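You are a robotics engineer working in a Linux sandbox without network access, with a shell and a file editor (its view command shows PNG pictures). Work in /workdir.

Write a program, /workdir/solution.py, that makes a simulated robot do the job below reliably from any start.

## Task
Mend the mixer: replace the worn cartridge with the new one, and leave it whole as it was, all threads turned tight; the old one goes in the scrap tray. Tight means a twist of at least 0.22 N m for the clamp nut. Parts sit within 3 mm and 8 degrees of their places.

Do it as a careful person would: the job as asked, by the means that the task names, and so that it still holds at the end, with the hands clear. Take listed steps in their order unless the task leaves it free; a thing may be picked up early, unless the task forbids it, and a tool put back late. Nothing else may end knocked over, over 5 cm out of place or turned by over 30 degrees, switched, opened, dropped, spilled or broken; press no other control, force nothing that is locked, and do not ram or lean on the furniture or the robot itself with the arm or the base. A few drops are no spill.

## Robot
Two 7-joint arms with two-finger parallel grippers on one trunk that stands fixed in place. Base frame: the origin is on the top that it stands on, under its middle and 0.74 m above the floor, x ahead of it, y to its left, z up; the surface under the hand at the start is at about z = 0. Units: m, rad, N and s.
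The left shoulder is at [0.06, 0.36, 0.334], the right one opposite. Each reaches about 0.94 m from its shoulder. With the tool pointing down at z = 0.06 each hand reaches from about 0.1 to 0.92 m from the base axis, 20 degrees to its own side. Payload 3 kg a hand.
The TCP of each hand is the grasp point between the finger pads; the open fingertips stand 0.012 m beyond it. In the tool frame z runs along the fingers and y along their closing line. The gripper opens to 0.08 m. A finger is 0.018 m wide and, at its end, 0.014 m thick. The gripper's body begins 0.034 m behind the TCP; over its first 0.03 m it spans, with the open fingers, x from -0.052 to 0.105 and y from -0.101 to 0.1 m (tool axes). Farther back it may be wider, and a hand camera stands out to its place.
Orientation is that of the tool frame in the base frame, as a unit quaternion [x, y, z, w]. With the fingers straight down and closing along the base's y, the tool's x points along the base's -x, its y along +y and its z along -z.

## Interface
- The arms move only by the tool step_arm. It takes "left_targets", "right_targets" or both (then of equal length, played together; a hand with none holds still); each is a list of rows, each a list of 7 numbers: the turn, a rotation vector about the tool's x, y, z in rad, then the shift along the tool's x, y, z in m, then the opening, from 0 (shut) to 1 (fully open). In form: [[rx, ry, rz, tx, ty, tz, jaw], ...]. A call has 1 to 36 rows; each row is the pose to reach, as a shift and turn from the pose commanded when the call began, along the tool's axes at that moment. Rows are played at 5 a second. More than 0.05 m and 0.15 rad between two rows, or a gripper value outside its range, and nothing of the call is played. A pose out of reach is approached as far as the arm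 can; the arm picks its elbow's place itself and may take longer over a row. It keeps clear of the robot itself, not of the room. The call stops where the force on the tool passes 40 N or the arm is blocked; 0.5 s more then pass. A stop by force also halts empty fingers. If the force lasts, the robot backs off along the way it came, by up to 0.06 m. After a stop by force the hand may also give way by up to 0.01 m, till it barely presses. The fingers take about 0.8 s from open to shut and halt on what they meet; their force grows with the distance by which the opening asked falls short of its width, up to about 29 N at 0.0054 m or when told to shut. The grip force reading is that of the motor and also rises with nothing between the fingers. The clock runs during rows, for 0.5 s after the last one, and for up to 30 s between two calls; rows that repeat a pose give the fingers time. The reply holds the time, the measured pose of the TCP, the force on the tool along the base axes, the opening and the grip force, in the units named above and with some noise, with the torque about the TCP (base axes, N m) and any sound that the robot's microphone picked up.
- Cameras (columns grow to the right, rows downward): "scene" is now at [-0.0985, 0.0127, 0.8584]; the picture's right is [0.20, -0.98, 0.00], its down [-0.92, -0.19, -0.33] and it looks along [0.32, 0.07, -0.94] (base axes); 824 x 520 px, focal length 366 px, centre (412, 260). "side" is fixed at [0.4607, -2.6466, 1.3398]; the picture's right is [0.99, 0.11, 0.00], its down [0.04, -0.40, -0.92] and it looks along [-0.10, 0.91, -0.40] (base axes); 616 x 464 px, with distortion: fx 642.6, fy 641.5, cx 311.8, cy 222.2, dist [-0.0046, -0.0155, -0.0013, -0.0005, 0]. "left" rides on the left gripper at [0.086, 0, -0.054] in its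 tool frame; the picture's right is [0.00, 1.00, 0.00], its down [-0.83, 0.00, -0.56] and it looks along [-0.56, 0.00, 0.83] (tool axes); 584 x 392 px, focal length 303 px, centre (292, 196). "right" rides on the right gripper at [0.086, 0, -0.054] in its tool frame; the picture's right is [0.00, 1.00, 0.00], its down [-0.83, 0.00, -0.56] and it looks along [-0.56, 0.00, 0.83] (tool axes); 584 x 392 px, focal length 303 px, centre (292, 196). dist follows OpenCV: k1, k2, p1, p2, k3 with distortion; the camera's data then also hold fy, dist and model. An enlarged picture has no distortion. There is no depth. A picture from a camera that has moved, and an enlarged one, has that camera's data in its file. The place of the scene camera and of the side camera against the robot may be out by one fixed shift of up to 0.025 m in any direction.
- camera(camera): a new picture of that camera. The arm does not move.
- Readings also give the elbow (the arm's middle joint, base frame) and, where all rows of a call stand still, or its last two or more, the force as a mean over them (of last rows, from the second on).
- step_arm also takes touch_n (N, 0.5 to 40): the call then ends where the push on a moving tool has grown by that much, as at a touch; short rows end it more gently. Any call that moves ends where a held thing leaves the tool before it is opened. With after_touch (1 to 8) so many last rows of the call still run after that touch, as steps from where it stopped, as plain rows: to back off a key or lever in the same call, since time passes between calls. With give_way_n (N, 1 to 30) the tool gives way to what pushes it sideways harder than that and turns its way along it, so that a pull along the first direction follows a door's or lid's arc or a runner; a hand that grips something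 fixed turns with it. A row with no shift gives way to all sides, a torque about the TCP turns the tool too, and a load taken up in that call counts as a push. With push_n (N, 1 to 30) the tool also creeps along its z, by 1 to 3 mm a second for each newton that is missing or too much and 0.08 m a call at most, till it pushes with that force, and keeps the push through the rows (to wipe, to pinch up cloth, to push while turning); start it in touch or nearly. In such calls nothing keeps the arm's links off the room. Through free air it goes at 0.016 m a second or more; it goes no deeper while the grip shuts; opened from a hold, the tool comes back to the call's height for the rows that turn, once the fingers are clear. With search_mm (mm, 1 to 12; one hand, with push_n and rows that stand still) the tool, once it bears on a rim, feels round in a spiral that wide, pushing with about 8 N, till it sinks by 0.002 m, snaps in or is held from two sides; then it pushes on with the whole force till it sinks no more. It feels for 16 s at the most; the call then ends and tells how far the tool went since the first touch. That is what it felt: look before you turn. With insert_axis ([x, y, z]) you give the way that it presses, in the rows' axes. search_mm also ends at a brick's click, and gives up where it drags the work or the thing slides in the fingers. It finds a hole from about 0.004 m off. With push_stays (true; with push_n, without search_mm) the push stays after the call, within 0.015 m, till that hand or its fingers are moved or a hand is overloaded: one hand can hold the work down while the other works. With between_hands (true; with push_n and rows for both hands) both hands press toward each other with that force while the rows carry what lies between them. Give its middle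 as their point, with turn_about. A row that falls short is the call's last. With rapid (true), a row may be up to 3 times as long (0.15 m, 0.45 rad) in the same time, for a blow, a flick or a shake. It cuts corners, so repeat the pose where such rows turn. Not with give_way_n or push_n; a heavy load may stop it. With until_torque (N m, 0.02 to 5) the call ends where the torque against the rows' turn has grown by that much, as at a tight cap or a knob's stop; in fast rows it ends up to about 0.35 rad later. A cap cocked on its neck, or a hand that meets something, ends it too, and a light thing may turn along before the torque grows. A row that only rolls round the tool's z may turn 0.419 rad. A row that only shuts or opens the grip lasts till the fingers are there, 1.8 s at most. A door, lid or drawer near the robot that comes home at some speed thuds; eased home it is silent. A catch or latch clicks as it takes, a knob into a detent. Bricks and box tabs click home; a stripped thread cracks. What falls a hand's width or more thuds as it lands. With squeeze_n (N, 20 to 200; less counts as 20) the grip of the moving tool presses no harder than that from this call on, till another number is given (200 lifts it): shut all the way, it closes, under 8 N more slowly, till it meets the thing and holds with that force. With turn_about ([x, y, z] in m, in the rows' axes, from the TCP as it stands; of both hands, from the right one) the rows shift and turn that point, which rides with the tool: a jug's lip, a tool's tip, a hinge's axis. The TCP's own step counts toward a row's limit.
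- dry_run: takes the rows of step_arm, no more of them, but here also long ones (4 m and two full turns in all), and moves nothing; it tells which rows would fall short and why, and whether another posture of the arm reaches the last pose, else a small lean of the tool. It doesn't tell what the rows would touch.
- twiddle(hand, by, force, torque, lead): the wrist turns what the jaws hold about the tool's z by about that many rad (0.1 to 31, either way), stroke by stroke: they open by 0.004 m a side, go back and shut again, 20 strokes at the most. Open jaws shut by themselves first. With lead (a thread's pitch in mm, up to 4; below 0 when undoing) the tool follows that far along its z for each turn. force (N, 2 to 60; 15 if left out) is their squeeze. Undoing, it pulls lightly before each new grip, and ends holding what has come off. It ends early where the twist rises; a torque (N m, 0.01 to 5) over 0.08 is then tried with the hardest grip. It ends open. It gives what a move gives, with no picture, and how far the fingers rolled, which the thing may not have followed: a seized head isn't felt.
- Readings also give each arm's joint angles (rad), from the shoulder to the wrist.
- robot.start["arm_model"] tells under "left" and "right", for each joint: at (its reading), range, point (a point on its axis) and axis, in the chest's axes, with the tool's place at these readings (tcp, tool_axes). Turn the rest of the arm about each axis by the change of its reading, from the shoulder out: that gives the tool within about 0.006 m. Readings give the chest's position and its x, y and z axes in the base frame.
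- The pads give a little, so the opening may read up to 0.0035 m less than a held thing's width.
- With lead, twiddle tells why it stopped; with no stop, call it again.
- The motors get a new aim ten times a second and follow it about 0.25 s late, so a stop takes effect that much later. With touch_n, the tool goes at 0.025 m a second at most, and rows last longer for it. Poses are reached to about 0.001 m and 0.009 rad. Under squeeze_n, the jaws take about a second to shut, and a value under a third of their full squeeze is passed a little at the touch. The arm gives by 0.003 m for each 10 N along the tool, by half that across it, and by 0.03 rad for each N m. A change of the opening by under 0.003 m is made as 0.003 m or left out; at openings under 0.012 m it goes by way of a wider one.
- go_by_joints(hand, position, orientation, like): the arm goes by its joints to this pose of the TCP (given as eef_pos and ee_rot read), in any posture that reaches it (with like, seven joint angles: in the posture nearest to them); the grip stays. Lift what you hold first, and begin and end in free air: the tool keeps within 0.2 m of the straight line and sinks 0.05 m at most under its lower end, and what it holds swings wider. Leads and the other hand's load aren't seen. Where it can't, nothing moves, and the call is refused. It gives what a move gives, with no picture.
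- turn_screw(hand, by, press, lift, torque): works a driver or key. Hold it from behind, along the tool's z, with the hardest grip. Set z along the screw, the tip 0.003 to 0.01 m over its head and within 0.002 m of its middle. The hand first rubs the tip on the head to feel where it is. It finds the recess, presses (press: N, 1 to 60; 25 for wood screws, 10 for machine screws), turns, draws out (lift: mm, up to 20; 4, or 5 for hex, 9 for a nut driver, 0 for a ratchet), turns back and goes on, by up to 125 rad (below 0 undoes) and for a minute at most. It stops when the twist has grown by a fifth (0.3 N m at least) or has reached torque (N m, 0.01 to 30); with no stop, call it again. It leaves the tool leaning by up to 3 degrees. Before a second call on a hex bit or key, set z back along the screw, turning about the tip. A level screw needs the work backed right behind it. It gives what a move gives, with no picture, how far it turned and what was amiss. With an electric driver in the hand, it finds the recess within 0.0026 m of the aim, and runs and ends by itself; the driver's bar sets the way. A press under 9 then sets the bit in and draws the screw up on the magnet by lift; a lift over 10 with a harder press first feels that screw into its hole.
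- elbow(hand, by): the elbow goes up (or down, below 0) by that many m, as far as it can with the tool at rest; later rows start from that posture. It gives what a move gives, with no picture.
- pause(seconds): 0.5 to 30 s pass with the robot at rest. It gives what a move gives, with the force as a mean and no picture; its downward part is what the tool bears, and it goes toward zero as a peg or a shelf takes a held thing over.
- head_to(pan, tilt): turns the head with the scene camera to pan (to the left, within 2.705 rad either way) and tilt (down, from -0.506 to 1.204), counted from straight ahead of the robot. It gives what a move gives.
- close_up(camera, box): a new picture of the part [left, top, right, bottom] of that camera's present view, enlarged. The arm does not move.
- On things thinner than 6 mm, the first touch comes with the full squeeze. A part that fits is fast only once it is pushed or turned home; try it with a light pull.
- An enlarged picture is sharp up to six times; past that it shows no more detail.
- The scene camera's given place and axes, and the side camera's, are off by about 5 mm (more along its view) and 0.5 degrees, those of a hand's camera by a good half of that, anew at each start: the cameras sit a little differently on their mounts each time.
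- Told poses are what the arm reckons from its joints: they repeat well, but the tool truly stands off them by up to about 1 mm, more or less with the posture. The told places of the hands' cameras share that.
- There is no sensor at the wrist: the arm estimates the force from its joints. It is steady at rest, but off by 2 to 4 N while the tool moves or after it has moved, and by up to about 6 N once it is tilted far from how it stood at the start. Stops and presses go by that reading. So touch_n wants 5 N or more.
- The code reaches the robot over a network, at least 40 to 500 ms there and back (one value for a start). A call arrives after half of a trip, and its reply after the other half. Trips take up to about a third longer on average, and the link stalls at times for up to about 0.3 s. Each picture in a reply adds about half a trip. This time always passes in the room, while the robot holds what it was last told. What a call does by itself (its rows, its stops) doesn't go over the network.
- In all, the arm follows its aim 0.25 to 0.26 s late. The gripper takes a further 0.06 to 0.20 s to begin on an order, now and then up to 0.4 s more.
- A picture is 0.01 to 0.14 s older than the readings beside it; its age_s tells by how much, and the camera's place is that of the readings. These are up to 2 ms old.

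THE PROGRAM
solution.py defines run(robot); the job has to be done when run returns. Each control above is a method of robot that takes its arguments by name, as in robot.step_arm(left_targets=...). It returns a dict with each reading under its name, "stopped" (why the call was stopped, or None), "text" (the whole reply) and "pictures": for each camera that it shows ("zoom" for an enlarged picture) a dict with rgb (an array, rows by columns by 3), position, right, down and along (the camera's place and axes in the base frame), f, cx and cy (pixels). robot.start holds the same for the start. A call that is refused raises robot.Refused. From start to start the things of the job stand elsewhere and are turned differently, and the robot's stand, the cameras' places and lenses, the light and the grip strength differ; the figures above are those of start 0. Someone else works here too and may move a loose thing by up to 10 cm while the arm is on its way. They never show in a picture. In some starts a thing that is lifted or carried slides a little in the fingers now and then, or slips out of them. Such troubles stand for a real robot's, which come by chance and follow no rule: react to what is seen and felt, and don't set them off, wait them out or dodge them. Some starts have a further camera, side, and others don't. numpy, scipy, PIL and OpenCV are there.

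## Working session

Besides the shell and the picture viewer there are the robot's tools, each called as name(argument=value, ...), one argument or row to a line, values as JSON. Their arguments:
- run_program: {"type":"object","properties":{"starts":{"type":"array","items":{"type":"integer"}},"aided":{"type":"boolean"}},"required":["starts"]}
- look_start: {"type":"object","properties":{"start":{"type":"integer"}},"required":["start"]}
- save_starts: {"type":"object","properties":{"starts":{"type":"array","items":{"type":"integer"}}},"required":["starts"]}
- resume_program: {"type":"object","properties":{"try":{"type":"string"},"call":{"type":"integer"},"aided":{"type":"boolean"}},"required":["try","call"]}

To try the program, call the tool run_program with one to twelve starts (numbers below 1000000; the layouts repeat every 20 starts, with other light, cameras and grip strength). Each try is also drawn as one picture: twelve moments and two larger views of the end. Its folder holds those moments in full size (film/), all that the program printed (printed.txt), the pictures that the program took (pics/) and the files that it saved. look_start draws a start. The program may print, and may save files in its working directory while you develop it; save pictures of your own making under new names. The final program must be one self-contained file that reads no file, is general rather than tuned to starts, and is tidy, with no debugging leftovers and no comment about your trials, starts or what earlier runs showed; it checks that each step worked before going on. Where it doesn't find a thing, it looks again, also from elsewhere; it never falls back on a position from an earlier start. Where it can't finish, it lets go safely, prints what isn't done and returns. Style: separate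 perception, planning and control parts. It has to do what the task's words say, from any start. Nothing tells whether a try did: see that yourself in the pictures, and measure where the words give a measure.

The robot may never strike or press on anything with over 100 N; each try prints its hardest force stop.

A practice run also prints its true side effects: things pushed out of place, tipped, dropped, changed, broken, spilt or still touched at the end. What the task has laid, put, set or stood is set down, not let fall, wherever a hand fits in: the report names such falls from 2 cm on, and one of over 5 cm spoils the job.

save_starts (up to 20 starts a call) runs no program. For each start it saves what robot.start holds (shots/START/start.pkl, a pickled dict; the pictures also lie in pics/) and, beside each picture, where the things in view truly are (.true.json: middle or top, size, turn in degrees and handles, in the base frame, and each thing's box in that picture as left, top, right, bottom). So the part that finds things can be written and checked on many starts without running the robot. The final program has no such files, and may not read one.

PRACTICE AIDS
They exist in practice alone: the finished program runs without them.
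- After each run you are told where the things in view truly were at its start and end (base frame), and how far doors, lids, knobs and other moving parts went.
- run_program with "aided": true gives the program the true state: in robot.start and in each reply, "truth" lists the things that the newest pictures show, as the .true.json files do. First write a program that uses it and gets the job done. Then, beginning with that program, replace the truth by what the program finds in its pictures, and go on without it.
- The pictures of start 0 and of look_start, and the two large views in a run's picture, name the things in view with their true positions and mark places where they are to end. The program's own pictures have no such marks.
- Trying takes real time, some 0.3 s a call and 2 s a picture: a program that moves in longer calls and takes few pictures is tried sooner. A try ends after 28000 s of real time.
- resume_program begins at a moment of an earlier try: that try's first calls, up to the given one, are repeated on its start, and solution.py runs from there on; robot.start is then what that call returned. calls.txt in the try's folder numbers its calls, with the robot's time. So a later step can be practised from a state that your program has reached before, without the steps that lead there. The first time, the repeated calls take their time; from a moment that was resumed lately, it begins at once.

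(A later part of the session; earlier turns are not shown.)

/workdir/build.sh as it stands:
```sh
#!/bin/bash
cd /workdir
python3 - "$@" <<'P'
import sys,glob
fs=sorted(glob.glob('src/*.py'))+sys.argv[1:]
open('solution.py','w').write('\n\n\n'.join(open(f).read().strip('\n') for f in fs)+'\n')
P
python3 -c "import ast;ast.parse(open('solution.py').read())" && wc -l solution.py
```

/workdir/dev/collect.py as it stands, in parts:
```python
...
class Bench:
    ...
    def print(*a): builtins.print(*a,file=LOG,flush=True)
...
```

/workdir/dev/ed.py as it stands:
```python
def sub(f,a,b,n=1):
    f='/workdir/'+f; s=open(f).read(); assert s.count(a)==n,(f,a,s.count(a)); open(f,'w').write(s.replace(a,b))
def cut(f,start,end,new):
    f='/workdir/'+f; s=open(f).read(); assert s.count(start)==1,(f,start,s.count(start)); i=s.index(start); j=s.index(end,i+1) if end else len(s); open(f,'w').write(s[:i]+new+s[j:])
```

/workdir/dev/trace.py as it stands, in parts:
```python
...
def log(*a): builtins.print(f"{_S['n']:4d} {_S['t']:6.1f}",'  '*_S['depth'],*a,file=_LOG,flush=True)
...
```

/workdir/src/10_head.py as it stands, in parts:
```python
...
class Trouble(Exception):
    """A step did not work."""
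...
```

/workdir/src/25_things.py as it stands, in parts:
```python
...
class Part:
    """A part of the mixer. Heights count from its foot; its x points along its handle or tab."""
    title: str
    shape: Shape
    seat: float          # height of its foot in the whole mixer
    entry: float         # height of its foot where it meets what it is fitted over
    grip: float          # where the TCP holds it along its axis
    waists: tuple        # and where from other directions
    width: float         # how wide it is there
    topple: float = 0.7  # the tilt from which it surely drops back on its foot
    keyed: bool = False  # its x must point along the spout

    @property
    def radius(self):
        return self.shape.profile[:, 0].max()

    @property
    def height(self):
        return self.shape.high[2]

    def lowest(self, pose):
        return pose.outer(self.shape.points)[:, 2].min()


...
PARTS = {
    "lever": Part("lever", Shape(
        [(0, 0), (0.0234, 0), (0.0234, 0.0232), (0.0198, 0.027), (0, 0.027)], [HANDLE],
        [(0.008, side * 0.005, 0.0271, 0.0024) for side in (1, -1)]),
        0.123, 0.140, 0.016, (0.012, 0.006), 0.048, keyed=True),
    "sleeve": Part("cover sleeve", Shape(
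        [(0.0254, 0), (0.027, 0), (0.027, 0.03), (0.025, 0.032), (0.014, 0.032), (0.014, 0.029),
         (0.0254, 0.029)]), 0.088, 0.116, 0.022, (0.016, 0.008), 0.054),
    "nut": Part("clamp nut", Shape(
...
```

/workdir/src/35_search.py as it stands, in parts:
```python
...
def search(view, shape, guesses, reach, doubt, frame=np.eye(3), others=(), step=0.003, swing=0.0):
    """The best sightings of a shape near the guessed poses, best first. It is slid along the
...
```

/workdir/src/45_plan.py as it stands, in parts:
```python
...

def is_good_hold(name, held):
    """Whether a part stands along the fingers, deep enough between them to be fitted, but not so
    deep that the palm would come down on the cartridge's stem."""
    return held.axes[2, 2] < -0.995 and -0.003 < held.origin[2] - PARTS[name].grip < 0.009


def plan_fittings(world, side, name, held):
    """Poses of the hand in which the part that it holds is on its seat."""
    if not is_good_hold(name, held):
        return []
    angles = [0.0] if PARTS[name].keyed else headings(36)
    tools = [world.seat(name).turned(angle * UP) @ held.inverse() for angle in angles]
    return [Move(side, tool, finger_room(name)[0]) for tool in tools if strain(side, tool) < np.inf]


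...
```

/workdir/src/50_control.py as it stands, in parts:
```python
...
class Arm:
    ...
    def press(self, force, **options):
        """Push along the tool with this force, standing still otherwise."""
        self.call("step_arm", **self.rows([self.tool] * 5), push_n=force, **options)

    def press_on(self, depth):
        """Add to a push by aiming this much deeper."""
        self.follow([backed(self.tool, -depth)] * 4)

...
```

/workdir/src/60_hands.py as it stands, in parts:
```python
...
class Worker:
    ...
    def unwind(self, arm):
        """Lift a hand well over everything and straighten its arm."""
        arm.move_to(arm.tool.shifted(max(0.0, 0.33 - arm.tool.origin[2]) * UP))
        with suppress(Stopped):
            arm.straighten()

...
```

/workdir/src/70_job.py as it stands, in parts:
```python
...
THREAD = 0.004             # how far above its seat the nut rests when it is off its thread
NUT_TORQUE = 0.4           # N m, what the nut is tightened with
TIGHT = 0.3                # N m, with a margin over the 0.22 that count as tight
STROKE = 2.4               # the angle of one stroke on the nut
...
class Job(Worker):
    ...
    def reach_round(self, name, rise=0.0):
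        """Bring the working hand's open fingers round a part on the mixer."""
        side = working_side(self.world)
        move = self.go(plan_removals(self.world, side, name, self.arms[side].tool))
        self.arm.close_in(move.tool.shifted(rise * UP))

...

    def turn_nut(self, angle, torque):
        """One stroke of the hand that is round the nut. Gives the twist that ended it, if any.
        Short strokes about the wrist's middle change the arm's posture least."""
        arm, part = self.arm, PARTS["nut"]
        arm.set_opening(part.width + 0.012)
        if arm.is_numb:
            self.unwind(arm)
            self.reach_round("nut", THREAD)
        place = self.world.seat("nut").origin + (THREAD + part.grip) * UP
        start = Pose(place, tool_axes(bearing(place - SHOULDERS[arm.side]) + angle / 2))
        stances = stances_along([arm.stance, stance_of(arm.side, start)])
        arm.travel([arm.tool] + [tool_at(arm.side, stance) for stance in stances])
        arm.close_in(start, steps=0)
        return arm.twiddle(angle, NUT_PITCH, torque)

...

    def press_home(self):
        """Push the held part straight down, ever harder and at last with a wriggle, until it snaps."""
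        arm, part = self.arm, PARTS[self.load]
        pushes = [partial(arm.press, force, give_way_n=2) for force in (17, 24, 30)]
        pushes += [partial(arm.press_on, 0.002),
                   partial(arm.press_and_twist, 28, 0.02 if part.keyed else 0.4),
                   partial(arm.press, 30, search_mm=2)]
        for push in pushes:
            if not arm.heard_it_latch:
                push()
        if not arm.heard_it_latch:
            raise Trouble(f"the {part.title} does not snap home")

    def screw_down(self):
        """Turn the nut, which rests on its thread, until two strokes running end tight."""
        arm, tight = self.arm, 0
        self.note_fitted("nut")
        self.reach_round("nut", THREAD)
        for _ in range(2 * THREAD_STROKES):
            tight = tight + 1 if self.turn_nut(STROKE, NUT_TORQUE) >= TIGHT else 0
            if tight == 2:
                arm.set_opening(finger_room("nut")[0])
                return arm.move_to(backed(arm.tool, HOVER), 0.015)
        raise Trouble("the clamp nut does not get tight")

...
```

```bash
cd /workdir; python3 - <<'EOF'
import glob,re,collections
for n,g in (('sleeve',18),('lever',16),('nut',14.5),('ring',14.5),('new',49)):
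    out=[]
    for f in sorted(glob.glob('runs/02[2-9]*/log.txt')+glob.glob('runs/03[0-289]*/log.txt')+glob.glob('runs/040*/log.txt')):
        s=set()
        for l in open(f):
            m=re.search(r'check_hold %s \[(.*?)\] lean (\S+)'%n,l)
            if m and abs(float(m[2]))<5:
                h=float(m[1].split()[2])-g
                if h>2.3 or h<-1.5: s.add(round(h))
        if s: out.append(f.split('/')[1].replace('_start','/')+':'+','.join(map(str,sorted(s))))
    print(n,*out)
EOF
grep -c . runs/040_start111/log.txt; n=$(grep -n "passed its limit" runs/040_start111/log.txt | head -1 | cut -d: -f1); sed -n "$((n-4)),$((n+4))p" runs/040_start111/log.txt | cut -c1-260
```

```text
sleeve 022/2:10 024/1:12
lever 028/12:7
nut 031/53:3 039/86:2 040/107:3,4 040/95:17
ring 022/2:5 030/28:4,6 038/61:3,4 038/70:3 039/86:2 040/93:5 040/97:3
new 022/10:2 022/13:2,3 031/53:3 038/61:-3,-2 039/82:3 039/88:5 040/95:6
209
 338  721.6        . twiddle   fingers rolled: 2.409 [282.  100.  110.2] [-0.5, -1.2, -0.9] q 0.9 0.29 0.21
 343  737.7        . twiddle   fingers rolled: 2.409 [282.3 100.  110.7] [-1.5, -0.3, -1.0] q 0.89 0.29 0.22
 348  753.4        . twiddle   fingers rolled: 2.409 [282.3  99.7 109.1] [-0.9, -0.7, -1.2] q 0.88 0.29 0.22
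 353  779.7        . twiddle  the twist at the wrist rose to the torque asked for fingers rolled: 1.763 [282.1  99.6 110. ] [-0.2, -1.6, -1.1] q 0.68 0.31 0.41
 357  797.4        . twiddle  the force on the tool passed its limit at 40 N (the readings are from after the stop); the commanded pose is n fingers rolled: 0.017 [282.5  99.  109.9] [-1.2, -0.5, -1.0] q 0.47 0.35 0.61
 361  814.2        . twiddle  the twist at the wrist rose to the torque asked for fingers rolled: 0.14 [281.7 100.4 110.1] [-1.1, -1.0, -1.2] q 0.48 0.35 0.61
 365  831.0        . twiddle  the twist at the wrist rose to the torque asked for fingers rolled: 0.175 [282.6  99.1 109.9] [-0.5, -1.8, -0.9] q 0.48 0.35 0.61
 368  834.6    = measure_on_mixer nut m0.60 at[282.2  99.8  91.6] tilt 0 ERR[ 0.2 -0.2 -0.4] (true tilt 0)
 368  834.6  > fit sleeve
```

```bash
cd /workdir && for s in 95 100; do n=$(grep -n "did not close" runs/040_start$s/log.txt | head -1 | cut -d: -f1); echo "## $s"; sed -n "$((n-7)),$((n+12))p" runs/040_start$s/log.txt | grep -v dry_run | cut -c1-220; done
```

```text
## 95
 356  842.5    = measure_on_mixer nut m0.61 at[231.4 149.8  92.6] tilt 0 ERR[-0.6 -0.2  0.6] (true tilt 0)
 356  842.5  > fit sleeve
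 356  842.5    > pick_up sleeve
 358  847.7      > unwind
 360  853.1        . go_by_joints   [218.2  -0.4 330.4] [0.0, 1.0, -2.9] q 1.14 -0.48 0.01
 362  856.5      = go right [218.8  -0.4  18.2] twist,pitch,roll [-1.  0.  0.] q 1.10 0.07 0.05
 363  856.5      = find_again sleeve m0.52(0.52,0.99,1.00) at[218.8  -1.1   0.3] tilt 0 ERR[-1.2 -0.1  0.3] (true tilt 0)
 368  865.6      !! pick_up the fingers did not close on the cover sleeve
 368  865.6  > recover
 370  869.1  > fit sleeve
 370  869.1    > pick_up sleeve
 370  869.1      > inspect sleeve [218.8  -0.4  16.2]
 372  871.0        = go right [218.8  -0.4 111. ] twist,pitch,roll [-1. -0.  0.] q 1.09 0.03 0.07
 373  871.0        = examine sleeve 1 m0.01 at[235.2  27.   24.9] tilt 68 ERR[-17.8 103.   24.9] (true tilt 0)
 373  871.0      = inspect m0.01 at[235.2  27.   24.9] tilt 68 ERR[-17.8 103.   24.9] (true tilt 0)
 375  876.3      = go right [218.8  -0.4 240. ] twist,pitch,roll [-1. -0.  0.] q 1.12 -0.34 0.04
 376  876.3      = find_anywhere sleeve m0.63 [252. -76.   0.] t0 | m0.21 [136. -75.  27.] t91 | m0.14 [228. 152.  92.] t43 TRUE [0.253, -0.076, 0.016] 0
 376  876.3      > inspect sleeve [251.9 -75.9  16. ]
 378  885.6        = go right [251.9 -75.9 111. ] twist,pitch,roll [-12.  -0.   0.] q 1.02 -0.09 -0.05
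 379  885.6        = examine sleeve 1 m0.60 at[251.7 -76.2   0.2] tilt 0 ERR[-1.3 -0.2  0.2] (true tilt 0)
## 100
 243  533.3      = check_hold new [-0.6  0.1 49.1] lean 0.0 o 0.0231 at[282.1   1.3 113.8] tilt 0 ERR[ 0.6  0.3 -0.2] dh -0.5 (true tilt 0)
 247  541.4      . step_arm {'touch_n': 7.0} TOUCH [281.6   0.2 116.3] [0.8, -0.4, 1.2] q 0.97 0.08 0.05
 250  545.2    = measure_on_mixer new m0.70 at[281.2   0.6  69.1] tilt 0 ERR[-0.3  0.6  1.1] dh -0.1 (true tilt 0)
 250  545.2  > fit ring
 250  545.2    > pick_up ring
 252  549.9      = go right [399.3 -39.5  14.8] twist,pitch,roll [25. -0. -0.] q 0.82 0.23 -0.06
 253  549.9      = find_again ring m0.66(0.66,1.00,1.00) at[399.2 -39.7   0.3] tilt 0 ERR[-0.8  0.3  0.3] (true tilt 0)
 258  558.8      !! pick_up the fingers did not close on the pressure ring
 258  558.8  > recover
 260  562.0  > fit ring
 260  562.0    > pick_up ring
 260  562.0      > inspect ring [399.3 -39.5   5.3]
 262  563.6        = go right [399.3 -39.5 100. ] twist,pitch,roll [21. -0. -0.] q 0.84 0.21 -0.07
 263  563.6        = examine ring 1 m0.03 at[377.4 -68.6  18.5] tilt 90 ERR[ 7.4 18.4 18.5] (true tilt 0)
 263  563.6      = inspect m0.03 at[377.4 -68.6  18.5] tilt 90 ERR[ 7.4 18.4 18.5] (true tilt 0)
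 265  567.9      = go right [399.3 -39.5 240. ] twist,pitch,roll [21. -0. -0.] q 0.83 -0.11 -0.07
 266  567.9      = find_anywhere ring m0.64 [370. -87.   0.] t0 | m0.44 [332.   0.  18.] t89 | m0.30 [382. 148.   0.] t0 TRUE [0.37, -0.087, 0.005] 0
 266  567.9      > inspect ring [369.6 -86.8   5. ]
 268  575.0        = go right [369.6 -86.8 100. ] twist,pitch,roll [41. -0.  0.] q 0.75 0.10 -0.03
 269  575.0        = examine ring 1 m0.67 at[369.7 -86.5   0.3] tilt 0 ERR[-0.3  0.5  0.3] (true tilt 0)
```

```bash
cd /workdir && python3 - <<'EOF'
import glob,re,collections
import numpy as np
R=[]
for f in sorted(glob.glob('runs/028*/log.txt')+glob.glob('runs/03[01289]*/log.txt')+glob.glob('runs/040*/log.txt')):
    prev=None
    for l in open(f):
        m=re.search(r'q (\S+) (\S+) (\S+)$',l)
        if not m: continue
        q=[float(x) for x in m.groups()]
        if '. twiddle' in l and ('twist at' in l or 'limit' in l or 'slip' in l):
            p=re.search(r'\[([-\d. ]+)\] \[',l)[1].split(); d=np.hypot(float(p[0])-60,float(p[1])+360)
            R.append((q[2],prev[2],q[1],round(d),'STOP' if 'limit' in l else '',f.split('/')[1]))
        prev=q
R.sort(key=lambda r:-abs(r[0])); print(len(R), np.percentile([abs(r[0]) for r in R],[10,25,50,75,90]))
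for r in R[:14]: print(r)
print([r for r in R if r[4]])
EOF
```

```text
112 [0.33   0.43   0.49   0.6025 0.62  ]
(0.74, 0.51, 0.29, 476, '', '039_start81')
(0.72, 0.56, 0.28, 476, '', '028_start1')
(0.7, 0.56, 0.28, 476, '', '040_start101')
(0.67, 0.49, 0.19, 445, '', '038_start63')
(0.64, 0.44, 0.47, 556, '', '040_start94')
(0.64, 0.49, 0.43, 538, '', '040_start95')
(0.63, 0.42, 0.35, 511, '', '031_start51')
(0.63, 0.43, 0.42, 537, '', '031_start55')
(0.63, 0.46, 0.35, 510, '', '039_start86')
(0.62, 0.36, 0.35, 510, '', '028_start12')
(0.62, 0.42, 0.35, 511, '', '031_start42')
(0.62, 0.43, 0.35, 510, '', '031_start44')
(0.62, 0.47, 0.47, 556, '', '031_start53')
(0.62, 0.48, 0.35, 510, '', '032_start52')
[(0.61, 0.41, 0.35, 510, 'STOP', '040_start111')]
```

```bash
cd /workdir/dev && cat > t_tmp.py <<'EOF'
from ed import *
sub('src/25_things.py','0.088, 0.116, 0.022, (0.016, 0.008), 0.054)','0.088, 0.116, 0.0195, (0.016, 0.008), 0.054, leeway=0.003)')
sub('src/25_things.py','''    seat: float          # height of its foot in the whole mixer
    entry: float         # height of its foot where it meets what it is fitted over
    grip: float          # where the TCP holds it along its axis
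    waists: tuple        # and where from other directions
    width: float         # how wide it is there
    topple: float = 0.7  # the tilt from which it surely drops back on its foot
    keyed: bool = False  # its x must point along the spout
''','''    seat: float            # height of its foot in the whole mixer
    entry: float           # height of its foot where it meets what it is fitted over
    grip: float            # where the TCP holds it along its axis, with the palm clear of the stem
    waists: tuple          # and where from other directions
    width: float           # how wide it is there
    leeway: float = 0.009  # how far it may slide down the pads and still be fitted
    topple: float = 0.7    # the tilt from which it surely drops back on its foot
    keyed: bool = False    # its x must point along the spout
''')
cut('src/45_plan.py','def is_good_hold(name, held):','def plan_fittings','''def is_good_hold(name, held):
    """Whether a part stands along the fingers, and as deep between them as its fitting needs."""
    part = PARTS[name]
    return held.axes[2, 2] < -0.995 and -0.003 < held.origin[2] - part.grip < part.leeway


''')
cut('src/70_job.py','    def press_home(self):','    def screw_down','''    def press_home(self):
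        """Push the held part straight down, ever harder, until it snaps."""
        arm = self.arm
        for force in (17, 24, 30):
            if not arm.heard_it_latch:
                arm.press(force, give_way_n=2)
        if not arm.heard_it_latch:
            arm.press_on(0.002)
        if not arm.heard_it_latch:
            raise Trouble(f"the {PARTS[self.load].title} does not snap home")

''')
sub('src/70_job.py','''    def turn_nut(self, angle, torque):
        """One stroke of the hand that is round the nut. Gives the twist that ended it, if any.
        Short strokes about the wrist's middle change the arm's posture least."""''','''    def turn_nut(self, angle, torque, afresh=False):
        """One stroke of the hand that is round the nut. Gives the twist that ended it, if any.
        Short strokes about the wrist's middle change the arm's posture least; afresh restores it."""''')
sub('src/70_job.py','''        if arm.is_numb:
            self.unwind(arm)
            self.reach_round("nut", THREAD)''','''        if afresh or arm.is_numb:
            self.unwind(arm)
            self.reach_round("nut", THREAD)''')
sub('src/70_job.py','''tight = tight + 1 if self.turn_nut(STROKE, NUT_TORQUE) >= TIGHT else 0''','''tight = tight + 1 if self.turn_nut(STROKE, NUT_TORQUE, afresh=tight > 0) >= TIGHT else 0''')
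EOF
python3 t_tmp.py; cd ..; ./build.sh && python3 dev/lint.py; sed -n '/def insert/,/def check_seated/p' src/70_job.py
```

```text
2370 solution.py
unused: ['run']
attrs never read: []
undefined: set()
long lines: []
['                print(f"trying again: {trouble}")', '            print(f"Stopped: {trouble}. Not done:", "; ".join(what for what, _ in steps[index:]))', '    print("The mixer is whole again, and the worn cartridge is in the scrap tray.")']
    def insert(self, name):
        world, arm, part = self.world, self.arm, PARTS[name]
        moves = rank_at_mixer(world, name, plan_fittings(world, arm.side, name, self.held), arm.tool)
        above = (world.summit + 0.015 - part.seat) * UP
        move = self.go((replace(move, tool=move.tool.shifted(above)) for move in moves), back=0.0)
        if arm.is_numb:
            self.unwind(arm)
            self.go([move], back=0.0)
        self.check_hold()
        if not is_good_hold(name, self.held):
            raise Trouble(f"the {part.title} has shifted in the fingers")
        seated = min((move.tool for move in plan_fittings(world, arm.side, name, self.held) or [move]),
                     key=lambda tool: np.linalg.norm(turn_between(tool.axes, arm.tool.axes)))
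        arm.sounds = ""
        self.slide_on(name, seated)
        if name in PUSH_FITS:
            self.press_home()
        self.let_go()
        if name in PUSH_FITS and not arm.heard_it_latch:
            raise Trouble(f"the {part.title} has come loose again")
        if name == "nut":
            self.screw_down()

    def slide_on(self, name, seated):
        """Lower the part over the mixer until it bears on its seat, its catch or its thread."""
        arm, part = self.arm, PARTS[name]
        slack = {"nut": 0.0065, "sleeve": 0.006, "lever": 0.005}.get(name, 0.0025)
        for rise in (0.008, 0.005, 0.002):
            if arm.feel_to(seated.shifted((part.entry - part.seat + rise) * UP), 10.0, 0.004):
                break
        for _ in range(4):
            arm.feel_to(arm.tool.shifted(-(self.foot_height() + 0.004) * UP))
            if self.foot_height() > slack:
                self.check_hold()
            if self.foot_height() <= slack:
                return
            if name == "new" and self.foot_height() < 0.008:
                arm.press_and_twist(6.0, 0.16)
            else:
                arm.press(9.0, search_mm=4)
        raise Trouble(f"the {part.title} does not go on")

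    def press_home(self):
        """Push the held part straight down, ever harder, until it snaps."""
        arm = self.arm
        for force in (17, 24, 30):
            if not arm.heard_it_latch:
                arm.press(force, give_way_n=2)
        if not arm.heard_it_latch:
            arm.press_on(0.002)
        if not arm.heard_it_latch:
            raise Trouble(f"the {PARTS[self.load].title} does not snap home")

    def screw_down(self):
        """Turn the nut, which rests on its thread, until two strokes running end tight."""
        arm, tight = self.arm, 0
        self.note_fitted("nut")
        self.reach_round("nut", THREAD)
        for _ in range(2 * THREAD_STROKES):
            tight = tight + 1 if self.turn_nut(STROKE, NUT_TORQUE, afresh=tight > 0) >= TIGHT else 0
            if tight == 2:
                arm.set_opening(finger_room("nut")[0])
                return arm.move_to(backed(arm.tool, HOVER), 0.015)
        raise Trouble("the clamp nut does not get tight")

    def check_seated(self, name):
```

```bash
cd /workdir && ./build.sh dev/trace.py
```

```text
2461 solution.py
```

run_program(
  starts=[102,103,104,105,106,108,109,110,116,117,119,121],
  aided=true,
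)

```text
start 102: the program ran to its end; ended at 1471 s after 571 calls; force stops 0; side effects: none; picture: runs/045_start102/film.png
truly, at the start (base frame, m): new cartridge middle [0.385, 0.057, 0.036], turned 131.0 degrees; cover sleeve middle [0.282, 0.1, 0.104], turned -90.0 degrees; mixer lever middle [0.252, 0.1, 0.139], turned -90.0 degrees; scrap tray top [0.156, -0.042, 0.004], turned -124.0 degrees; mixer leaflet middle [0.589, 0.048, 0.133], turned -88.0 degrees
truly, at the end (base frame, m): new cartridge middle [0.281, 0.1, 0.104], turned -91.0 degrees; cover sleeve middle [0.282, 0.1, 0.104], turned -82.0 degrees; mixer lever middle [0.252, 0.1, 0.139], turned -90.0 degrees; worn cartridge middle [0.156, -0.04, 0.04], turned -100.0 degrees; scrap tray top [0.156, -0.042, 0.004], turned -124.0 degrees
trying again: a part slipped out of the right hand
trying again: no hand gets at the lever
trying again: no hand gets at the lever
trying again: no hand gets at the lever
The mixer is whole again, and the worn cartridge is in the scrap tray.
cpu 317 calls 571

start 103: the program ran to its end; ended at 795 s after 371 calls; force stops 1, the hardest at 40 N; side effects: none; picture: runs/045_start103/film.png
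truly, at the start (base frame, m): new cartridge middle [0.276, 0.172, 0.036], turned -100.0 degrees; cover sleeve middle [0.232, 0.05, 0.104], turned -90.0 degrees; mixer lever middle [0.202, 0.05, 0.139], turned -90.0 degrees; scrap tray top [0.336, -0.133, 0.004], turned -75.0 degrees; mixer leaflet middle [0.574, 0.127, 0.133], turned -84.0 degrees
truly, at the end (base frame, m): cover sleeve middle [0.232, 0.05, 0.104], turned -85.0 degrees; mixer lever middle [0.202, 0.05, 0.139], turned -90.0 degrees; worn cartridge middle [0.334, -0.131, 0.04], turned -81.0 degrees; scrap tray top [0.336, -0.133, 0.004], turned -75.0 degrees
The mixer is whole again, and the worn cartridge is in the scrap tray.
cpu 32 calls 371

start 104: the program ran to its end; ended at 925 s after 398 calls; force stops 0; side effects: none; picture: runs/045_start104/film.png
truly, at the start (base frame, m): new cartridge middle [0.364, 0.132, 0.036], turned -63.0 degrees; cover sleeve middle [0.282, 0.1, 0.104], turned -90.0 degrees; mixer lever middle [0.252, 0.1, 0.139], turned -90.0 degrees; scrap tray top [0.25, -0.165, 0.004], turned -56.0 degrees; mixer leaflet middle [0.639, -0.005, 0.133], turned -86.0 degrees
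truly, at the end (base frame, m): cover sleeve middle [0.282, 0.1, 0.104], turned -80.0 degrees; mixer lever middle [0.252, 0.1, 0.139], turned -90.0 degrees; worn cartridge middle [0.247, -0.166, 0.04], turned -79.0 degrees; scrap tray top [0.25, -0.165, 0.004], turned -56.0 degrees
The mixer is whole again, and the worn cartridge is in the scrap tray.
cpu 37 calls 398

start 105: the program ran to its end; ended at 1001 s after 394 calls; force stops 0; side effects: none; picture: runs/045_start105/film.png
truly, at the start (base frame, m): new cartridge middle [0.123, 0.049, 0.036], turned -166.0 degrees; cover sleeve middle [0.282, 0.1, 0.104], turned -90.0 degrees; mixer lever middle [0.252, 0.1, 0.139], turned -90.0 degrees; scrap tray top [0.283, -0.2, 0.004], turned -97.0 degrees; mixer leaflet middle [0.609, 0.166, 0.133], turned -77.0 degrees
truly, at the end (base frame, m): new cartridge middle [0.281, 0.1, 0.104], turned -89.0 degrees; cover sleeve middle [0.282, 0.1, 0.104], turned -81.0 degrees; mixer lever middle [0.252, 0.1, 0.139], turned -90.0 degrees; worn cartridge middle [0.279, -0.201, 0.04], turned -90.0 degrees; scrap tray top [0.283, -0.2, 0.004], turned -97.0 degrees
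The mixer is whole again, and the worn cartridge is in the scrap tray.
cpu 36 calls 394

start 106: the program ran to its end; ended at 742 s after 350 calls; force stops 0; side effects: none; picture: runs/045_start106/film.png
truly, at the start (base frame, m): new cartridge middle [0.135, 0.122, 0.036], turned -80.0 degrees; cover sleeve middle [0.282, 0.1, 0.104], turned -90.0 degrees; mixer lever middle [0.252, 0.1, 0.139], turned -90.0 degrees; scrap tray top [0.252, -0.094, 0.004], turned -97.0 degrees; mixer leaflet middle [0.602, 0.099, 0.133], turned -87.0 degrees
truly, at the end (base frame, m): new cartridge middle [0.281, 0.1, 0.104], turned -90.0 degrees; cover sleeve middle [0.282, 0.1, 0.104], turned -85.0 degrees; mixer lever middle [0.252, 0.1, 0.139], turned -90.0 degrees; worn cartridge middle [0.252, -0.095, 0.04], turned -84.0 degrees; scrap tray top [0.252, -0.094, 0.004], turned -97.0 degrees
The mixer is whole again, and the worn cartridge is in the scrap tray.
cpu 33 calls 350

start 108: the program ran to its end; ended at 843 s after 399 calls; force stops 0; side effects: none; picture: runs/045_start108/film.png
truly, at the start (base frame, m): new cartridge middle [0.276, 0.157, 0.036], turned -58.0 degrees; cover sleeve middle [0.282, 0.0, 0.104], turned -90.0 degrees; mixer lever middle [0.252, 0.0, 0.139], turned -90.0 degrees; scrap tray top [0.166, -0.141, 0.004], turned -120.0 degrees; mixer leaflet middle [0.509, -0.03, 0.133], turned -110.0 degrees
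truly, at the end (base frame, m): new cartridge middle [0.281, 0.0, 0.104], turned -90.0 degrees; cover sleeve middle [0.282, 0.0, 0.104], turned -65.0 degrees; mixer lever middle [0.252, 0.0, 0.139], turned -90.0 degrees; worn cartridge middle [0.166, -0.14, 0.04], turned -175.0 degrees; scrap tray top [0.166, -0.141, 0.004], turned -120.0 degrees
The mixer is whole again, and the worn cartridge is in the scrap tray.
cpu 37 calls 399

start 109: the program ran to its end; ended at 1375 s after 643 calls; force stops 1, the hardest at 40 N; side effects: none; picture: runs/045_start109/film.png
truly, at the start (base frame, m): new cartridge middle [0.157, 0.158, 0.036], turned 123.0 degrees; cover sleeve middle [0.282, 0.0, 0.104], turned -90.0 degrees; mixer lever middle [0.252, 0.0, 0.139], turned -90.0 degrees; scrap tray top [0.239, -0.231, 0.004], turned -124.0 degrees; mixer leaflet middle [0.495, 0.104, 0.133], turned -93.0 degrees
truly, at the end (base frame, m): new cartridge middle [0.281, 0.0, 0.104], turned -89.0 degrees; cover sleeve middle [0.282, 0.0, 0.104], turned 179.0 degrees; mixer lever middle [0.252, -0.001, 0.139], turned -89.0 degrees; worn cartridge middle [0.24, -0.234, 0.04], turned -20.0 degrees; scrap tray top [0.239, -0.231, 0.004], turned -124.0 degrees
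trying again: a part slipped out of the right hand
trying again: a part slipped out of the right hand
The mixer is whole again, and the worn cartridge is in the scrap tray.
cpu 139 calls 643

start 110: the program ran to its end; ended at 768 s after 351 calls; force stops 0; side effects: none; picture: runs/045_start110/film.png
truly, at the start (base frame, m): new cartridge middle [0.406, 0.185, 0.036], turned 123.0 degrees; cover sleeve middle [0.282, 0.15, 0.104], turned -90.0 degrees; mixer lever middle [0.252, 0.15, 0.139], turned -90.0 degrees; scrap tray top [0.35, -0.005, 0.004], turned -55.0 degrees; mixer leaflet middle [0.565, 0.142, 0.133], turned -86.0 degrees; scrap tray middle [0.35, -0.005, 0.014], turned -55.0 degrees
truly, at the end (base frame, m): new cartridge middle [0.281, 0.15, 0.104], turned -91.0 degrees; cover sleeve middle [0.282, 0.15, 0.104], turned -70.0 degrees; mixer lever middle [0.252, 0.15, 0.139], turned -90.0 degrees; worn cartridge middle [0.351, -0.004, 0.04], turned -85.0 degrees; scrap tray top [0.35, -0.005, 0.004], turned -55.0 degrees
The mixer is whole again, and the worn cartridge is in the scrap tray.
cpu 40 calls 351

start 116: the program ran to its end; ended at 895 s after 412 calls; force stops 1, the hardest at 40 N; side effects: none; picture: runs/045_start116/film.png
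truly, at the start (base frame, m): new cartridge middle [0.075, -0.075, 0.036], turned 115.0 degrees; cover sleeve middle [0.282, 0.0, 0.104], turned -90.0 degrees; mixer lever middle [0.252, 0.0, 0.139], turned -90.0 degrees; scrap tray top [0.385, -0.144, 0.004], turned -105.0 degrees; mixer leaflet middle [0.614, 0.008, 0.133], turned -80.0 degrees
truly, at the end (base frame, m): cover sleeve middle [0.282, 0.0, 0.104], turned -81.0 degrees; mixer lever middle [0.252, 0.0, 0.139], turned -90.0 degrees; worn cartridge middle [0.381, -0.144, 0.04], turned -90.0 degrees; scrap tray top [0.385, -0.144, 0.004], turned -105.0 degrees
The mixer is whole again, and the worn cartridge is in the scrap tray.
cpu 40 calls 412

start 117: the program ran to its end; ended at 867 s after 413 calls; force stops 0; side effects: none; picture: runs/045_start117/film.png
truly, at the start (base frame, m): new cartridge middle [0.348, 0.272, 0.036], turned 10.0 degrees; cover sleeve middle [0.282, 0.15, 0.104], turned -90.0 degrees; mixer lever middle [0.252, 0.15, 0.139], turned -90.0 degrees; scrap tray top [0.218, -0.137, 0.004], turned -66.0 degrees; mixer leaflet middle [0.511, 0.029, 0.133], turned -82.0 degrees
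truly, at the end (base frame, m): new cartridge middle [0.281, 0.15, 0.104], turned -91.0 degrees; cover sleeve middle [0.282, 0.15, 0.104], turned -67.0 degrees; mixer lever middle [0.252, 0.15, 0.139], turned -90.0 degrees; worn cartridge middle [0.223, -0.138, 0.04], turned -130.0 degrees; scrap tray top [0.218, -0.137, 0.004], turned -66.0 degrees
trying again: a part slipped out of the right hand
The mixer is whole again, and the worn cartridge is in the scrap tray.
cpu 43 calls 413

start 119: the program ran to its end; ended at 985 s after 429 calls; force stops 0; side effects: none; picture: runs/045_start119/film.png
truly, at the start (base frame, m): new cartridge middle [0.156, -0.129, 0.036], turned -11.0 degrees; cover sleeve middle [0.282, 0.0, 0.104], turned -90.0 degrees; mixer lever middle [0.252, 0.0, 0.139], turned -90.0 degrees; scrap tray top [0.336, -0.219, 0.004], turned -77.0 degrees; mixer leaflet middle [0.559, 0.023, 0.133], turned -77.0 degrees; scrap tray middle [0.336, -0.219, 0.014], turned -77.0 degrees
truly, at the end (base frame, m): cover sleeve middle [0.282, 0.0, 0.104], turned -88.0 degrees; mixer lever middle [0.252, 0.0, 0.139], turned -90.0 degrees; worn cartridge middle [0.335, -0.221, 0.04], turned -80.0 degrees; scrap tray top [0.336, -0.219, 0.004], turned -77.0 degrees
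The mixer is whole again, and the worn cartridge is in the scrap tray.
cpu 43 calls 429

start 121: the program ran to its end; ended at 1000 s after 453 calls; force stops 0; side effects: none; picture: runs/045_start121/film.png
truly, at the start (base frame, m): new cartridge middle [0.174, -0.03, 0.036], turned -22.0 degrees; cover sleeve middle [0.182, 0.1, 0.104], turned -90.0 degrees; mixer lever middle [0.152, 0.1, 0.139], turned -90.0 degrees; scrap tray top [0.101, -0.131, 0.004], turned -89.0 degrees; mixer leaflet middle [0.406, 0.104, 0.133], turned -101.0 degrees
truly, at the end (base frame, m): new cartridge middle [0.18, 0.1, 0.104], turned -90.0 degrees; cover sleeve middle [0.182, 0.1, 0.104], turned -104.0 degrees; mixer lever middle [0.152, 0.1, 0.139], turned -90.0 degrees; worn cartridge middle [0.103, -0.131, 0.04], turned 106.0 degrees; scrap tray top [0.101, -0.131, 0.004], turned -89.0 degrees
The mixer is whole again, and the worn cartridge is in the scrap tray.
cpu 56 calls 453
```

```bash
cd /workdir; for s in 103 109 116; do echo "## $s"; n=$(grep -n "passed its limit" runs/045_start$s/log.txt | head -1 | cut -d: -f1); sed -n "$((n-4)),$((n+3))p" runs/045_start$s/log.txt | grep -v dry_run | sed 's/(the readings are.*is n//' | cut -c1-220; done; echo; for d in runs/045*; do echo -n "${d##*start}: "; grep -E "heard: (snap|pop)" $d/log.txt | sed -E "s/.*(push_n|touch_n)': ([0-9]+).*heard: ([a-z]+).*/\3@\2/" | tr '\n' ' '; grep "check_hold sleeve" $d/log.txt | tail -1 | grep -o "sleeve \[[^]]*\]"; done
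```

```text
## 103
 270  571.9        . twiddle   fingers rolled: 2.409 [232.4  49.9 109.8] [-0.8, 0.0, -0.5] q 0.86 0.15 0.29
 275  587.9        . twiddle   fingers rolled: 2.409 [232.   50.3 110.4] [-0.3, 0.3, 1.0] q 0.84 0.15 0.31
 280  604.0        . twiddle   fingers rolled: 2.409 [232.3  48.7 111.1] [-0.6, 0.0, -0.2] q 0.82 0.15 0.33
 285  619.7        . twiddle   fingers rolled: 2.409 [232.3  49.8 110.1] [-0.1, 0.5, 0.5] q 0.82 0.15 0.34
 290  628.6        . twiddle  the force on the tool passed its limit at 40 N  fingers rolled: 0.0 [232.   50.  110.1] [-2.1, -0.4, 0.6] q 0.47 0.18 0.66
 291  629.7        > unwind
 293  635.2          . go_by_joints   [231.3  49.3 329.6] [-1.3, 0.7, 0.6] q 1.16 -0.3 0.02
 295  637.5        = go right [231.8  50.3 106.5] twist,pitch,roll [-3. -0.  0.] q 1.14 -0.06 0.04
## 109
 316  655.5        . twiddle   fingers rolled: 2.409 [282.3   1.1 110.7] [0.1, -1.7, 1.9] q 0.63 0.1 0.37
 321  671.6        . twiddle   fingers rolled: 2.409 [281.9   1.1 110.7] [-0.3, 0.1, 3.5] q 0.62 0.1 0.38
 326  687.2        . twiddle   fingers rolled: 2.409 [281.6   0.2 110.5] [-1.9, -0.5, 0.8] q 0.62 0.1 0.38
 331  703.3        . twiddle   fingers rolled: 2.409 [281.7   0.1 110.8] [-2.4, -0.9, 1.0] q 0.61 0.1 0.39
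 336  712.1        . twiddle  the force on the tool passed its limit at 40 N  fingers rolled: 0.0 [282.2  -0.1 110.5] [-3.9, -2.4, 0.8] q 0.35 0.12 0.63
 337  712.9        > unwind
 339  718.4          . go_by_joints   [282.3  -0.8 329.7] [-2.3, -2.1, 1.8] q 0.98 -0.38 0.03
 341  720.7        = go right [282.2   0.1 106.5] twist,pitch,roll [-1. -0.  0.] q 0.96 -0.12 0.06
## 116
 290  612.6      = check_hold nut [ 0.6  0.2 14.2] lean 0.1 o 0.0484 at[282.2   1.1 153.3] tilt 0 ERR[ 0.2  0.1 -0.7] (true tilt 0)
 294  620.2      . step_arm {'touch_n': 7.0} TOUCH [282.5   0.7 109.6] [2.3, -0.3, 1.7] q 0.78 0.1 0.23
 296  623.8      > screw_down
 298  625.3        = go right [281.8   0.5 106.5] twist,pitch,roll [-11.  -0.   0.] q 0.78 -0.13 0.25
 306  637.7        . twiddle  the force on the tool passed its limit at 40 N  fingers rolled: 0.0 [282.3  -0.1 111. ] [0.3, 0.8, -0.5] q 0.65 0.1 0.35
 310  649.6        . twiddle   fingers rolled: 2.409 [282.7   0.1 110. ] [1.4, -1.5, 0.8] q 0.85 0.1 0.16
 315  666.2        . twiddle   fingers rolled: 2.409 [282.8  -0.  109.6] [0.1, 0.5, 0.5] q 0.81 0.1 0.2
 320  682.5        . twiddle   fingers rolled: 2.409 [283.2  -0.1 110.1] [1.1, 3.1, 1.3] q 0.77 0.1 0.24

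102:   29   63.4    . step_arm   heard: pop [282.6  99.9 139.3] [0.1, 0.3, -1.2] q 0.87 0.22 0.24 pop@35 snap@24 snap@17 sleeve [-0.1 -0.4 19.9]
103: pop@35 pop@35 snap@17 snap@24 sleeve [-0.7  0.2 19.9]
104: pop@35 pop@35 snap@17 snap@24 sleeve [-0.1  0.  20.5]
105: pop@35 pop@35 snap@17 snap@24 sleeve [-0.6 -0.1 19.8]
106: pop@35 pop@35 snap@17 snap@24 sleeve [-1.3 -0.3 19.7]
108: pop@35 pop@35 snap@17 snap@24 sleeve [-0.3 -0.2 20.1]
109: pop@35 pop@35 snap@24 snap@24 sleeve [ 0.5  0.2 20.4]
110: pop@35 pop@35 snap@17 snap@24 sleeve [ 0.1  0.2 20.4]
116: pop@35 pop@35 snap@17 snap@24 sleeve [-0.2  0.1 19. ]
117:   29   63.5    . step_arm   heard: pop [283.4 150.3 138.6] [0.6, 0.4, -1.4] q 1.04 0.32 0.12 pop@35 snap@17 snap@24 sleeve [ 0.1 -0.  19.5]
119: pop@35 pop@35 snap@17 snap@24 sleeve [ 0.4 -0.1 20.4]
121:   33   75.8    . step_arm   heard: pop [182.3 100.  139. ] [-1.7, -1.7, 1.0] q 1.17 0.13 0.14   52  107.8    . step_arm   heard: pop [182.6  99.7 107.3] [-1.4, 0.2, 0.8] q 1.12 0.22 0.18 snap@17 snap@24 sleeve [-0.1 -0.1 21.1]
```

```bash
cd /workdir && n=$(grep -n "slipped" runs/045_start102/log.txt | head -1 | cut -d: -f1); sed -n "$((n-3)),$((n+110))p" runs/045_start102/log.txt | grep -v -E "dry_run|examine|find_in_hand|is_bare" | cut -c1-170
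```

```text
  32   68.6    = check_hold lever [ 0.4 -0.1 16.9] lean 0.1 o 0.0473 at[281.9  99.4 153.1] tilt 0 ERR[0.1 0.4 0.1] dh -0.1 (true tilt 0)
  32   68.6    > put_on_bench
  34   71.2      . step_arm  stopped in row 4 (right hand): the held thing left the tool; the commanded pose is now the measured one [305.6  35.7 181.4] [1.2, 0.3, -1.0] 
  34   71.2      !! go a part slipped out of the right hand
  34   71.2  > recover
  36   74.3  > set_aside lever
  38   76.3    = go right [305.5  35.3 240. ] twist,pitch,roll [36. -0. -0.] q 0.80 -0.12 0.22
  39   76.3    = find_anywhere lever m0.52 [282. 101. 130.] t6 | m0.36 [582. 404.  23.] t90 | m0.30 [564. 594.  28.] t177 TRUE [0.251, 0.099, 0.143] 10
  39   76.3    > inspect lever [250.9  99.6 142.2]
  41   90.4      = go right [250.9  -0.4 170.2] twist,pitch,roll [-28.  -0.   0.] q 0.93 -0.12 0.16
  44   98.5      = go right [231.  -27.8 199.7] twist,pitch,roll [63. -0.  0.] q 0.77 -0.32 0.35
  48  110.4      = go right [187.4 -16.5 187.3] twist,pitch,roll [-88.  -0.   0.] q 1.21 -0.29 0.00
  49  110.4    = inspect m0.39 at[231.4 116.2  23.9] tilt 169 ERR~[ -21.4  -14.  -130.7] (true tilt 10)
  49  110.4    > pick_up lever
  49  110.4      !! go no hand gets there
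  49  110.4      > make_room lever
  49  110.4        > draw_out lever
  49  110.4          !! go no hand gets there
  49  110.4        !! make_room no hand gets at the lever
  49  110.4  > recover
  50  122.4  > set_aside lever
  50  122.4    > inspect lever [229.6  85.   12.3]
  52  126.7      = go right [214.3  48.1 200.2] twist,pitch,roll [ 2. -0.  0.] q 0.99 -0.12 0.22
  55  135.2      = go right [185.1 -19.1 200.5] twist,pitch,roll [-88.  -0.   0.] q 1.23 -0.34 -0.01
  59  148.4      > unwind
  61  153.4        . go_by_joints   [184.8 -20.1 330.4] [-0.1, 0.5, -1.7] q 1.18 -0.58 0.03
  63  158.3      = go right [185.1 -19.4 200.5] twist,pitch,roll [92. -0.  0.] q 0.82 -0.36 0.43
  70  180.8      = go left [307.4   6.7 186.5] twist,pitch,roll [-80.  -0.   0.] q 0.78 -0.10 0.19
  72  183.6      = go left [289.9 118.6 250. ] twist,pitch,roll [-66.  -0.   0.] q 0.68 -0.56 0.14
  76  190.3      > unwind
  78  194.3        . go_by_joints   [277.9  73.5 330.1] [0.1, -1.3, 0.0] q 0.9 -0.59 0.02
  80  198.3      = go left [263.8  92.5 250. ] twist,pitch,roll [75. -0. -0.] q 0.63 -0.58 0.32
  83  202.0      = go left [246.9  64.8 240. ] twist,pitch,roll [13. -0.  0.] q 0.87 -0.49 0.15
  84  202.0      = calibrate [ 0.1 -1.3  1.3] [8.  1.9 4.1] mixer [282.2 100.2   0. ] 179.9 at[282.2 100.2  88. ] tilt 0 ERR[0.2 0.2 0. ] (true tilt 0)
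  86  207.2      = go left [307.4   6.7 186.5] twist,pitch,roll [-80.  -0.   0.] q 1.05 -0.10 -0.09
  87  207.2    = inspect m0.35 at[231.2 115.7  22.5] tilt 169 ERR~[ -21.3  -14.7 -131.6] (true tilt 10)
  93  229.8    = go right [229.6  85.  240. ] twist,pitch,roll [ 2. -0.  0.] q 1.13 -0.09 0.07
  94  229.8    = find_anywhere lever m0.49 [282. 101. 130.] t5 | m0.30 [219. 142.  34.] t90 | m0.25 [184. 443.  23.] t90 TRUE [0.251, 0.099, 0.143] 10
  94  229.8    > inspect lever [250.9  99.4 142.9]
  96  244.9      = go right [250.9  -0.6 170.2] twist,pitch,roll [-28.  -0.   0.] q 1.16 -0.12 -0.08
  99  252.6      = go right [231.  -30.5 199.7] twist,pitch,roll [63. -0.  0.] q 0.97 -0.31 0.14
 100  252.6    = inspect m0.38 at[231.3 116.   23.5] tilt 169 ERR~[ -21.5  -14.2 -130.9] (true tilt 10)
 100  252.6    > pick_up lever
 100  252.6      !! go no hand gets there
 100  252.6      > make_room lever
 100  252.6        > draw_out lever
 100  252.6          !! go no hand gets there
 100  252.6        !! make_room no hand gets at the lever
 100  252.6  > recover
 101  264.2  > set_aside lever
 101  264.2    > inspect lever [229.5  84.8  12.1]
 103  267.7      = go right [214.2  47.8 200.2] twist,pitch,roll [ 2. -0.  0.] q 1.12 -0.12 0.09
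 106  274.5      = go right [173.4 -19.  193.4] twist,pitch,roll [-86.  -0.   0.] q 1.34 -0.33 -0.10
 110  287.7      > unwind
 112  292.8        . go_by_joints   [188.  -18.5 330.8] [1.5, -0.4, -0.9] q 1.18 -0.57 0.03
 114  297.8      = go right [188.4 -17.4 193.2] twist,pitch,roll [92. -0.  0.] q 0.84 -0.33 0.41
 121  320.1      = go left [308.1   6.4 193.1] twist,pitch,roll [-80.  -0.   0.] q 1.05 -0.11 -0.10
 122  320.1    = inspect m0.29 at[231.7 115.6  29.3] tilt 169 ERR~[ -20.7  -14.7 -125. ] (true tilt 10)
 128  342.4    = go right [229.5  84.8 240. ] twist,pitch,roll [ 2. -0.  0.] q 1.17 -0.09 0.04
 129  342.4    = find_anywhere lever m0.49 [282. 101. 130.] t4 | m0.31 [219. 142.  33.] t90 | m0.24 [185. 444.  23.] t90 TRUE [0.251, 0.099, 0.143] 10
 129  342.4    > inspect lever [251.   99.4 142.7]
 131  357.5      = go right [251.   -0.6 170.2] twist,pitch,roll [-28.  -0.   0.] q 1.13 -0.12 -0.05
 134  365.1      = go right [230.9 -30.7 199.7] twist,pitch,roll [63. -0.  0.] q 0.95 -0.31 0.15
 138  376.9      = go right [187.4 -15.8 186.7] twist,pitch,roll [-88.  -0.   0.] q 1.45 -0.29 -0.25
 139  376.9    = inspect m0.39 at[231.3 116.2  23.1] tilt 168 ERR~[ -21.5  -14.  -131.3] (true tilt 10)
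 139  376.9    > pick_up lever
 139  376.9      !! go no hand gets there
 139  376.9      > make_room lever
 139  376.9        > draw_out lever
 139  376.9          !! go no hand gets there
 139  376.9        !! make_room no hand gets at the lever
 139  376.9  > recover
 140  389.1  > set_aside lever
 140  389.1    > inspect lever [229.5  85.   11.7]
 142  393.5      = go right [214.2  48.  200.2] twist,pitch,roll [ 2. -0.  0.] q 1.23 -0.12 -0.02
 145  400.1      = go right [173.2 -19.2 193.4] twist,pitch,roll [-86.  -0.   0.] q 1.44 -0.34 -0.20
 149  412.8      = go right [188.4 -17.7 192.7] twist,pitch,roll [92. -0.  0.] q 0.95 -0.31 0.28
 156  435.2      = go left [308.1   6.2 192.7] twist,pitch,roll [-80.  -0.   0.] q 1.06 -0.11 -0.11
 157  435.2    = inspect m0.29 at[232.6 115.7  25.5] tilt 169 ERR~[ -19.9  -14.6 -128.6] (true tilt 10)
 163  457.3    = go right [229.5  85.  240. ] twist,pitch,roll [ 2. -0.  0.] q 1.31 -0.08 -0.11
 164  457.3    = find_anywhere lever m0.46 [281. 101. 130.] t5 | m0.30 [218. 140.  33.] t90 | m0.23 [546. 295.  -0.] t0 TRUE [0.251, 0.099, 0.143] 10
 164  457.3    > inspect lever [250.6  99.  143. ]
 166  472.0      = go right [212.4   6.6 170.2] twist,pitch,roll [-0. -0.  0.] q 1.31 -0.15 -0.14
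 169  480.1      = go right [184.2 -21.8 199.7] twist,pitch,roll [-88.  -0.   0.] q 1.52 -0.36 -0.34
 173  493.1      = go right [189.9 -18.8 199.9] twist,pitch,roll [92. -0.  0.] q 1.02 -0.33 0.21
 180  515.9      = go left [307.3   6.8 186.8] twist,pitch,roll [-80.  -0.   0.] q 1.07 -0.10 -0.12
 181  515.9    = inspect m0.33 at[231.2 115.9  22.8] tilt 169 ERR~[ -21.3  -14.5 -131.3] (true tilt 10)
 181  515.9    > inspect lever [247.4 155.4  28.4]
 187  540.0      = go right [207.4 155.4 200.2] twist,pitch,roll [74. -0.  0.] q 1.31 0.15 -0.01
```

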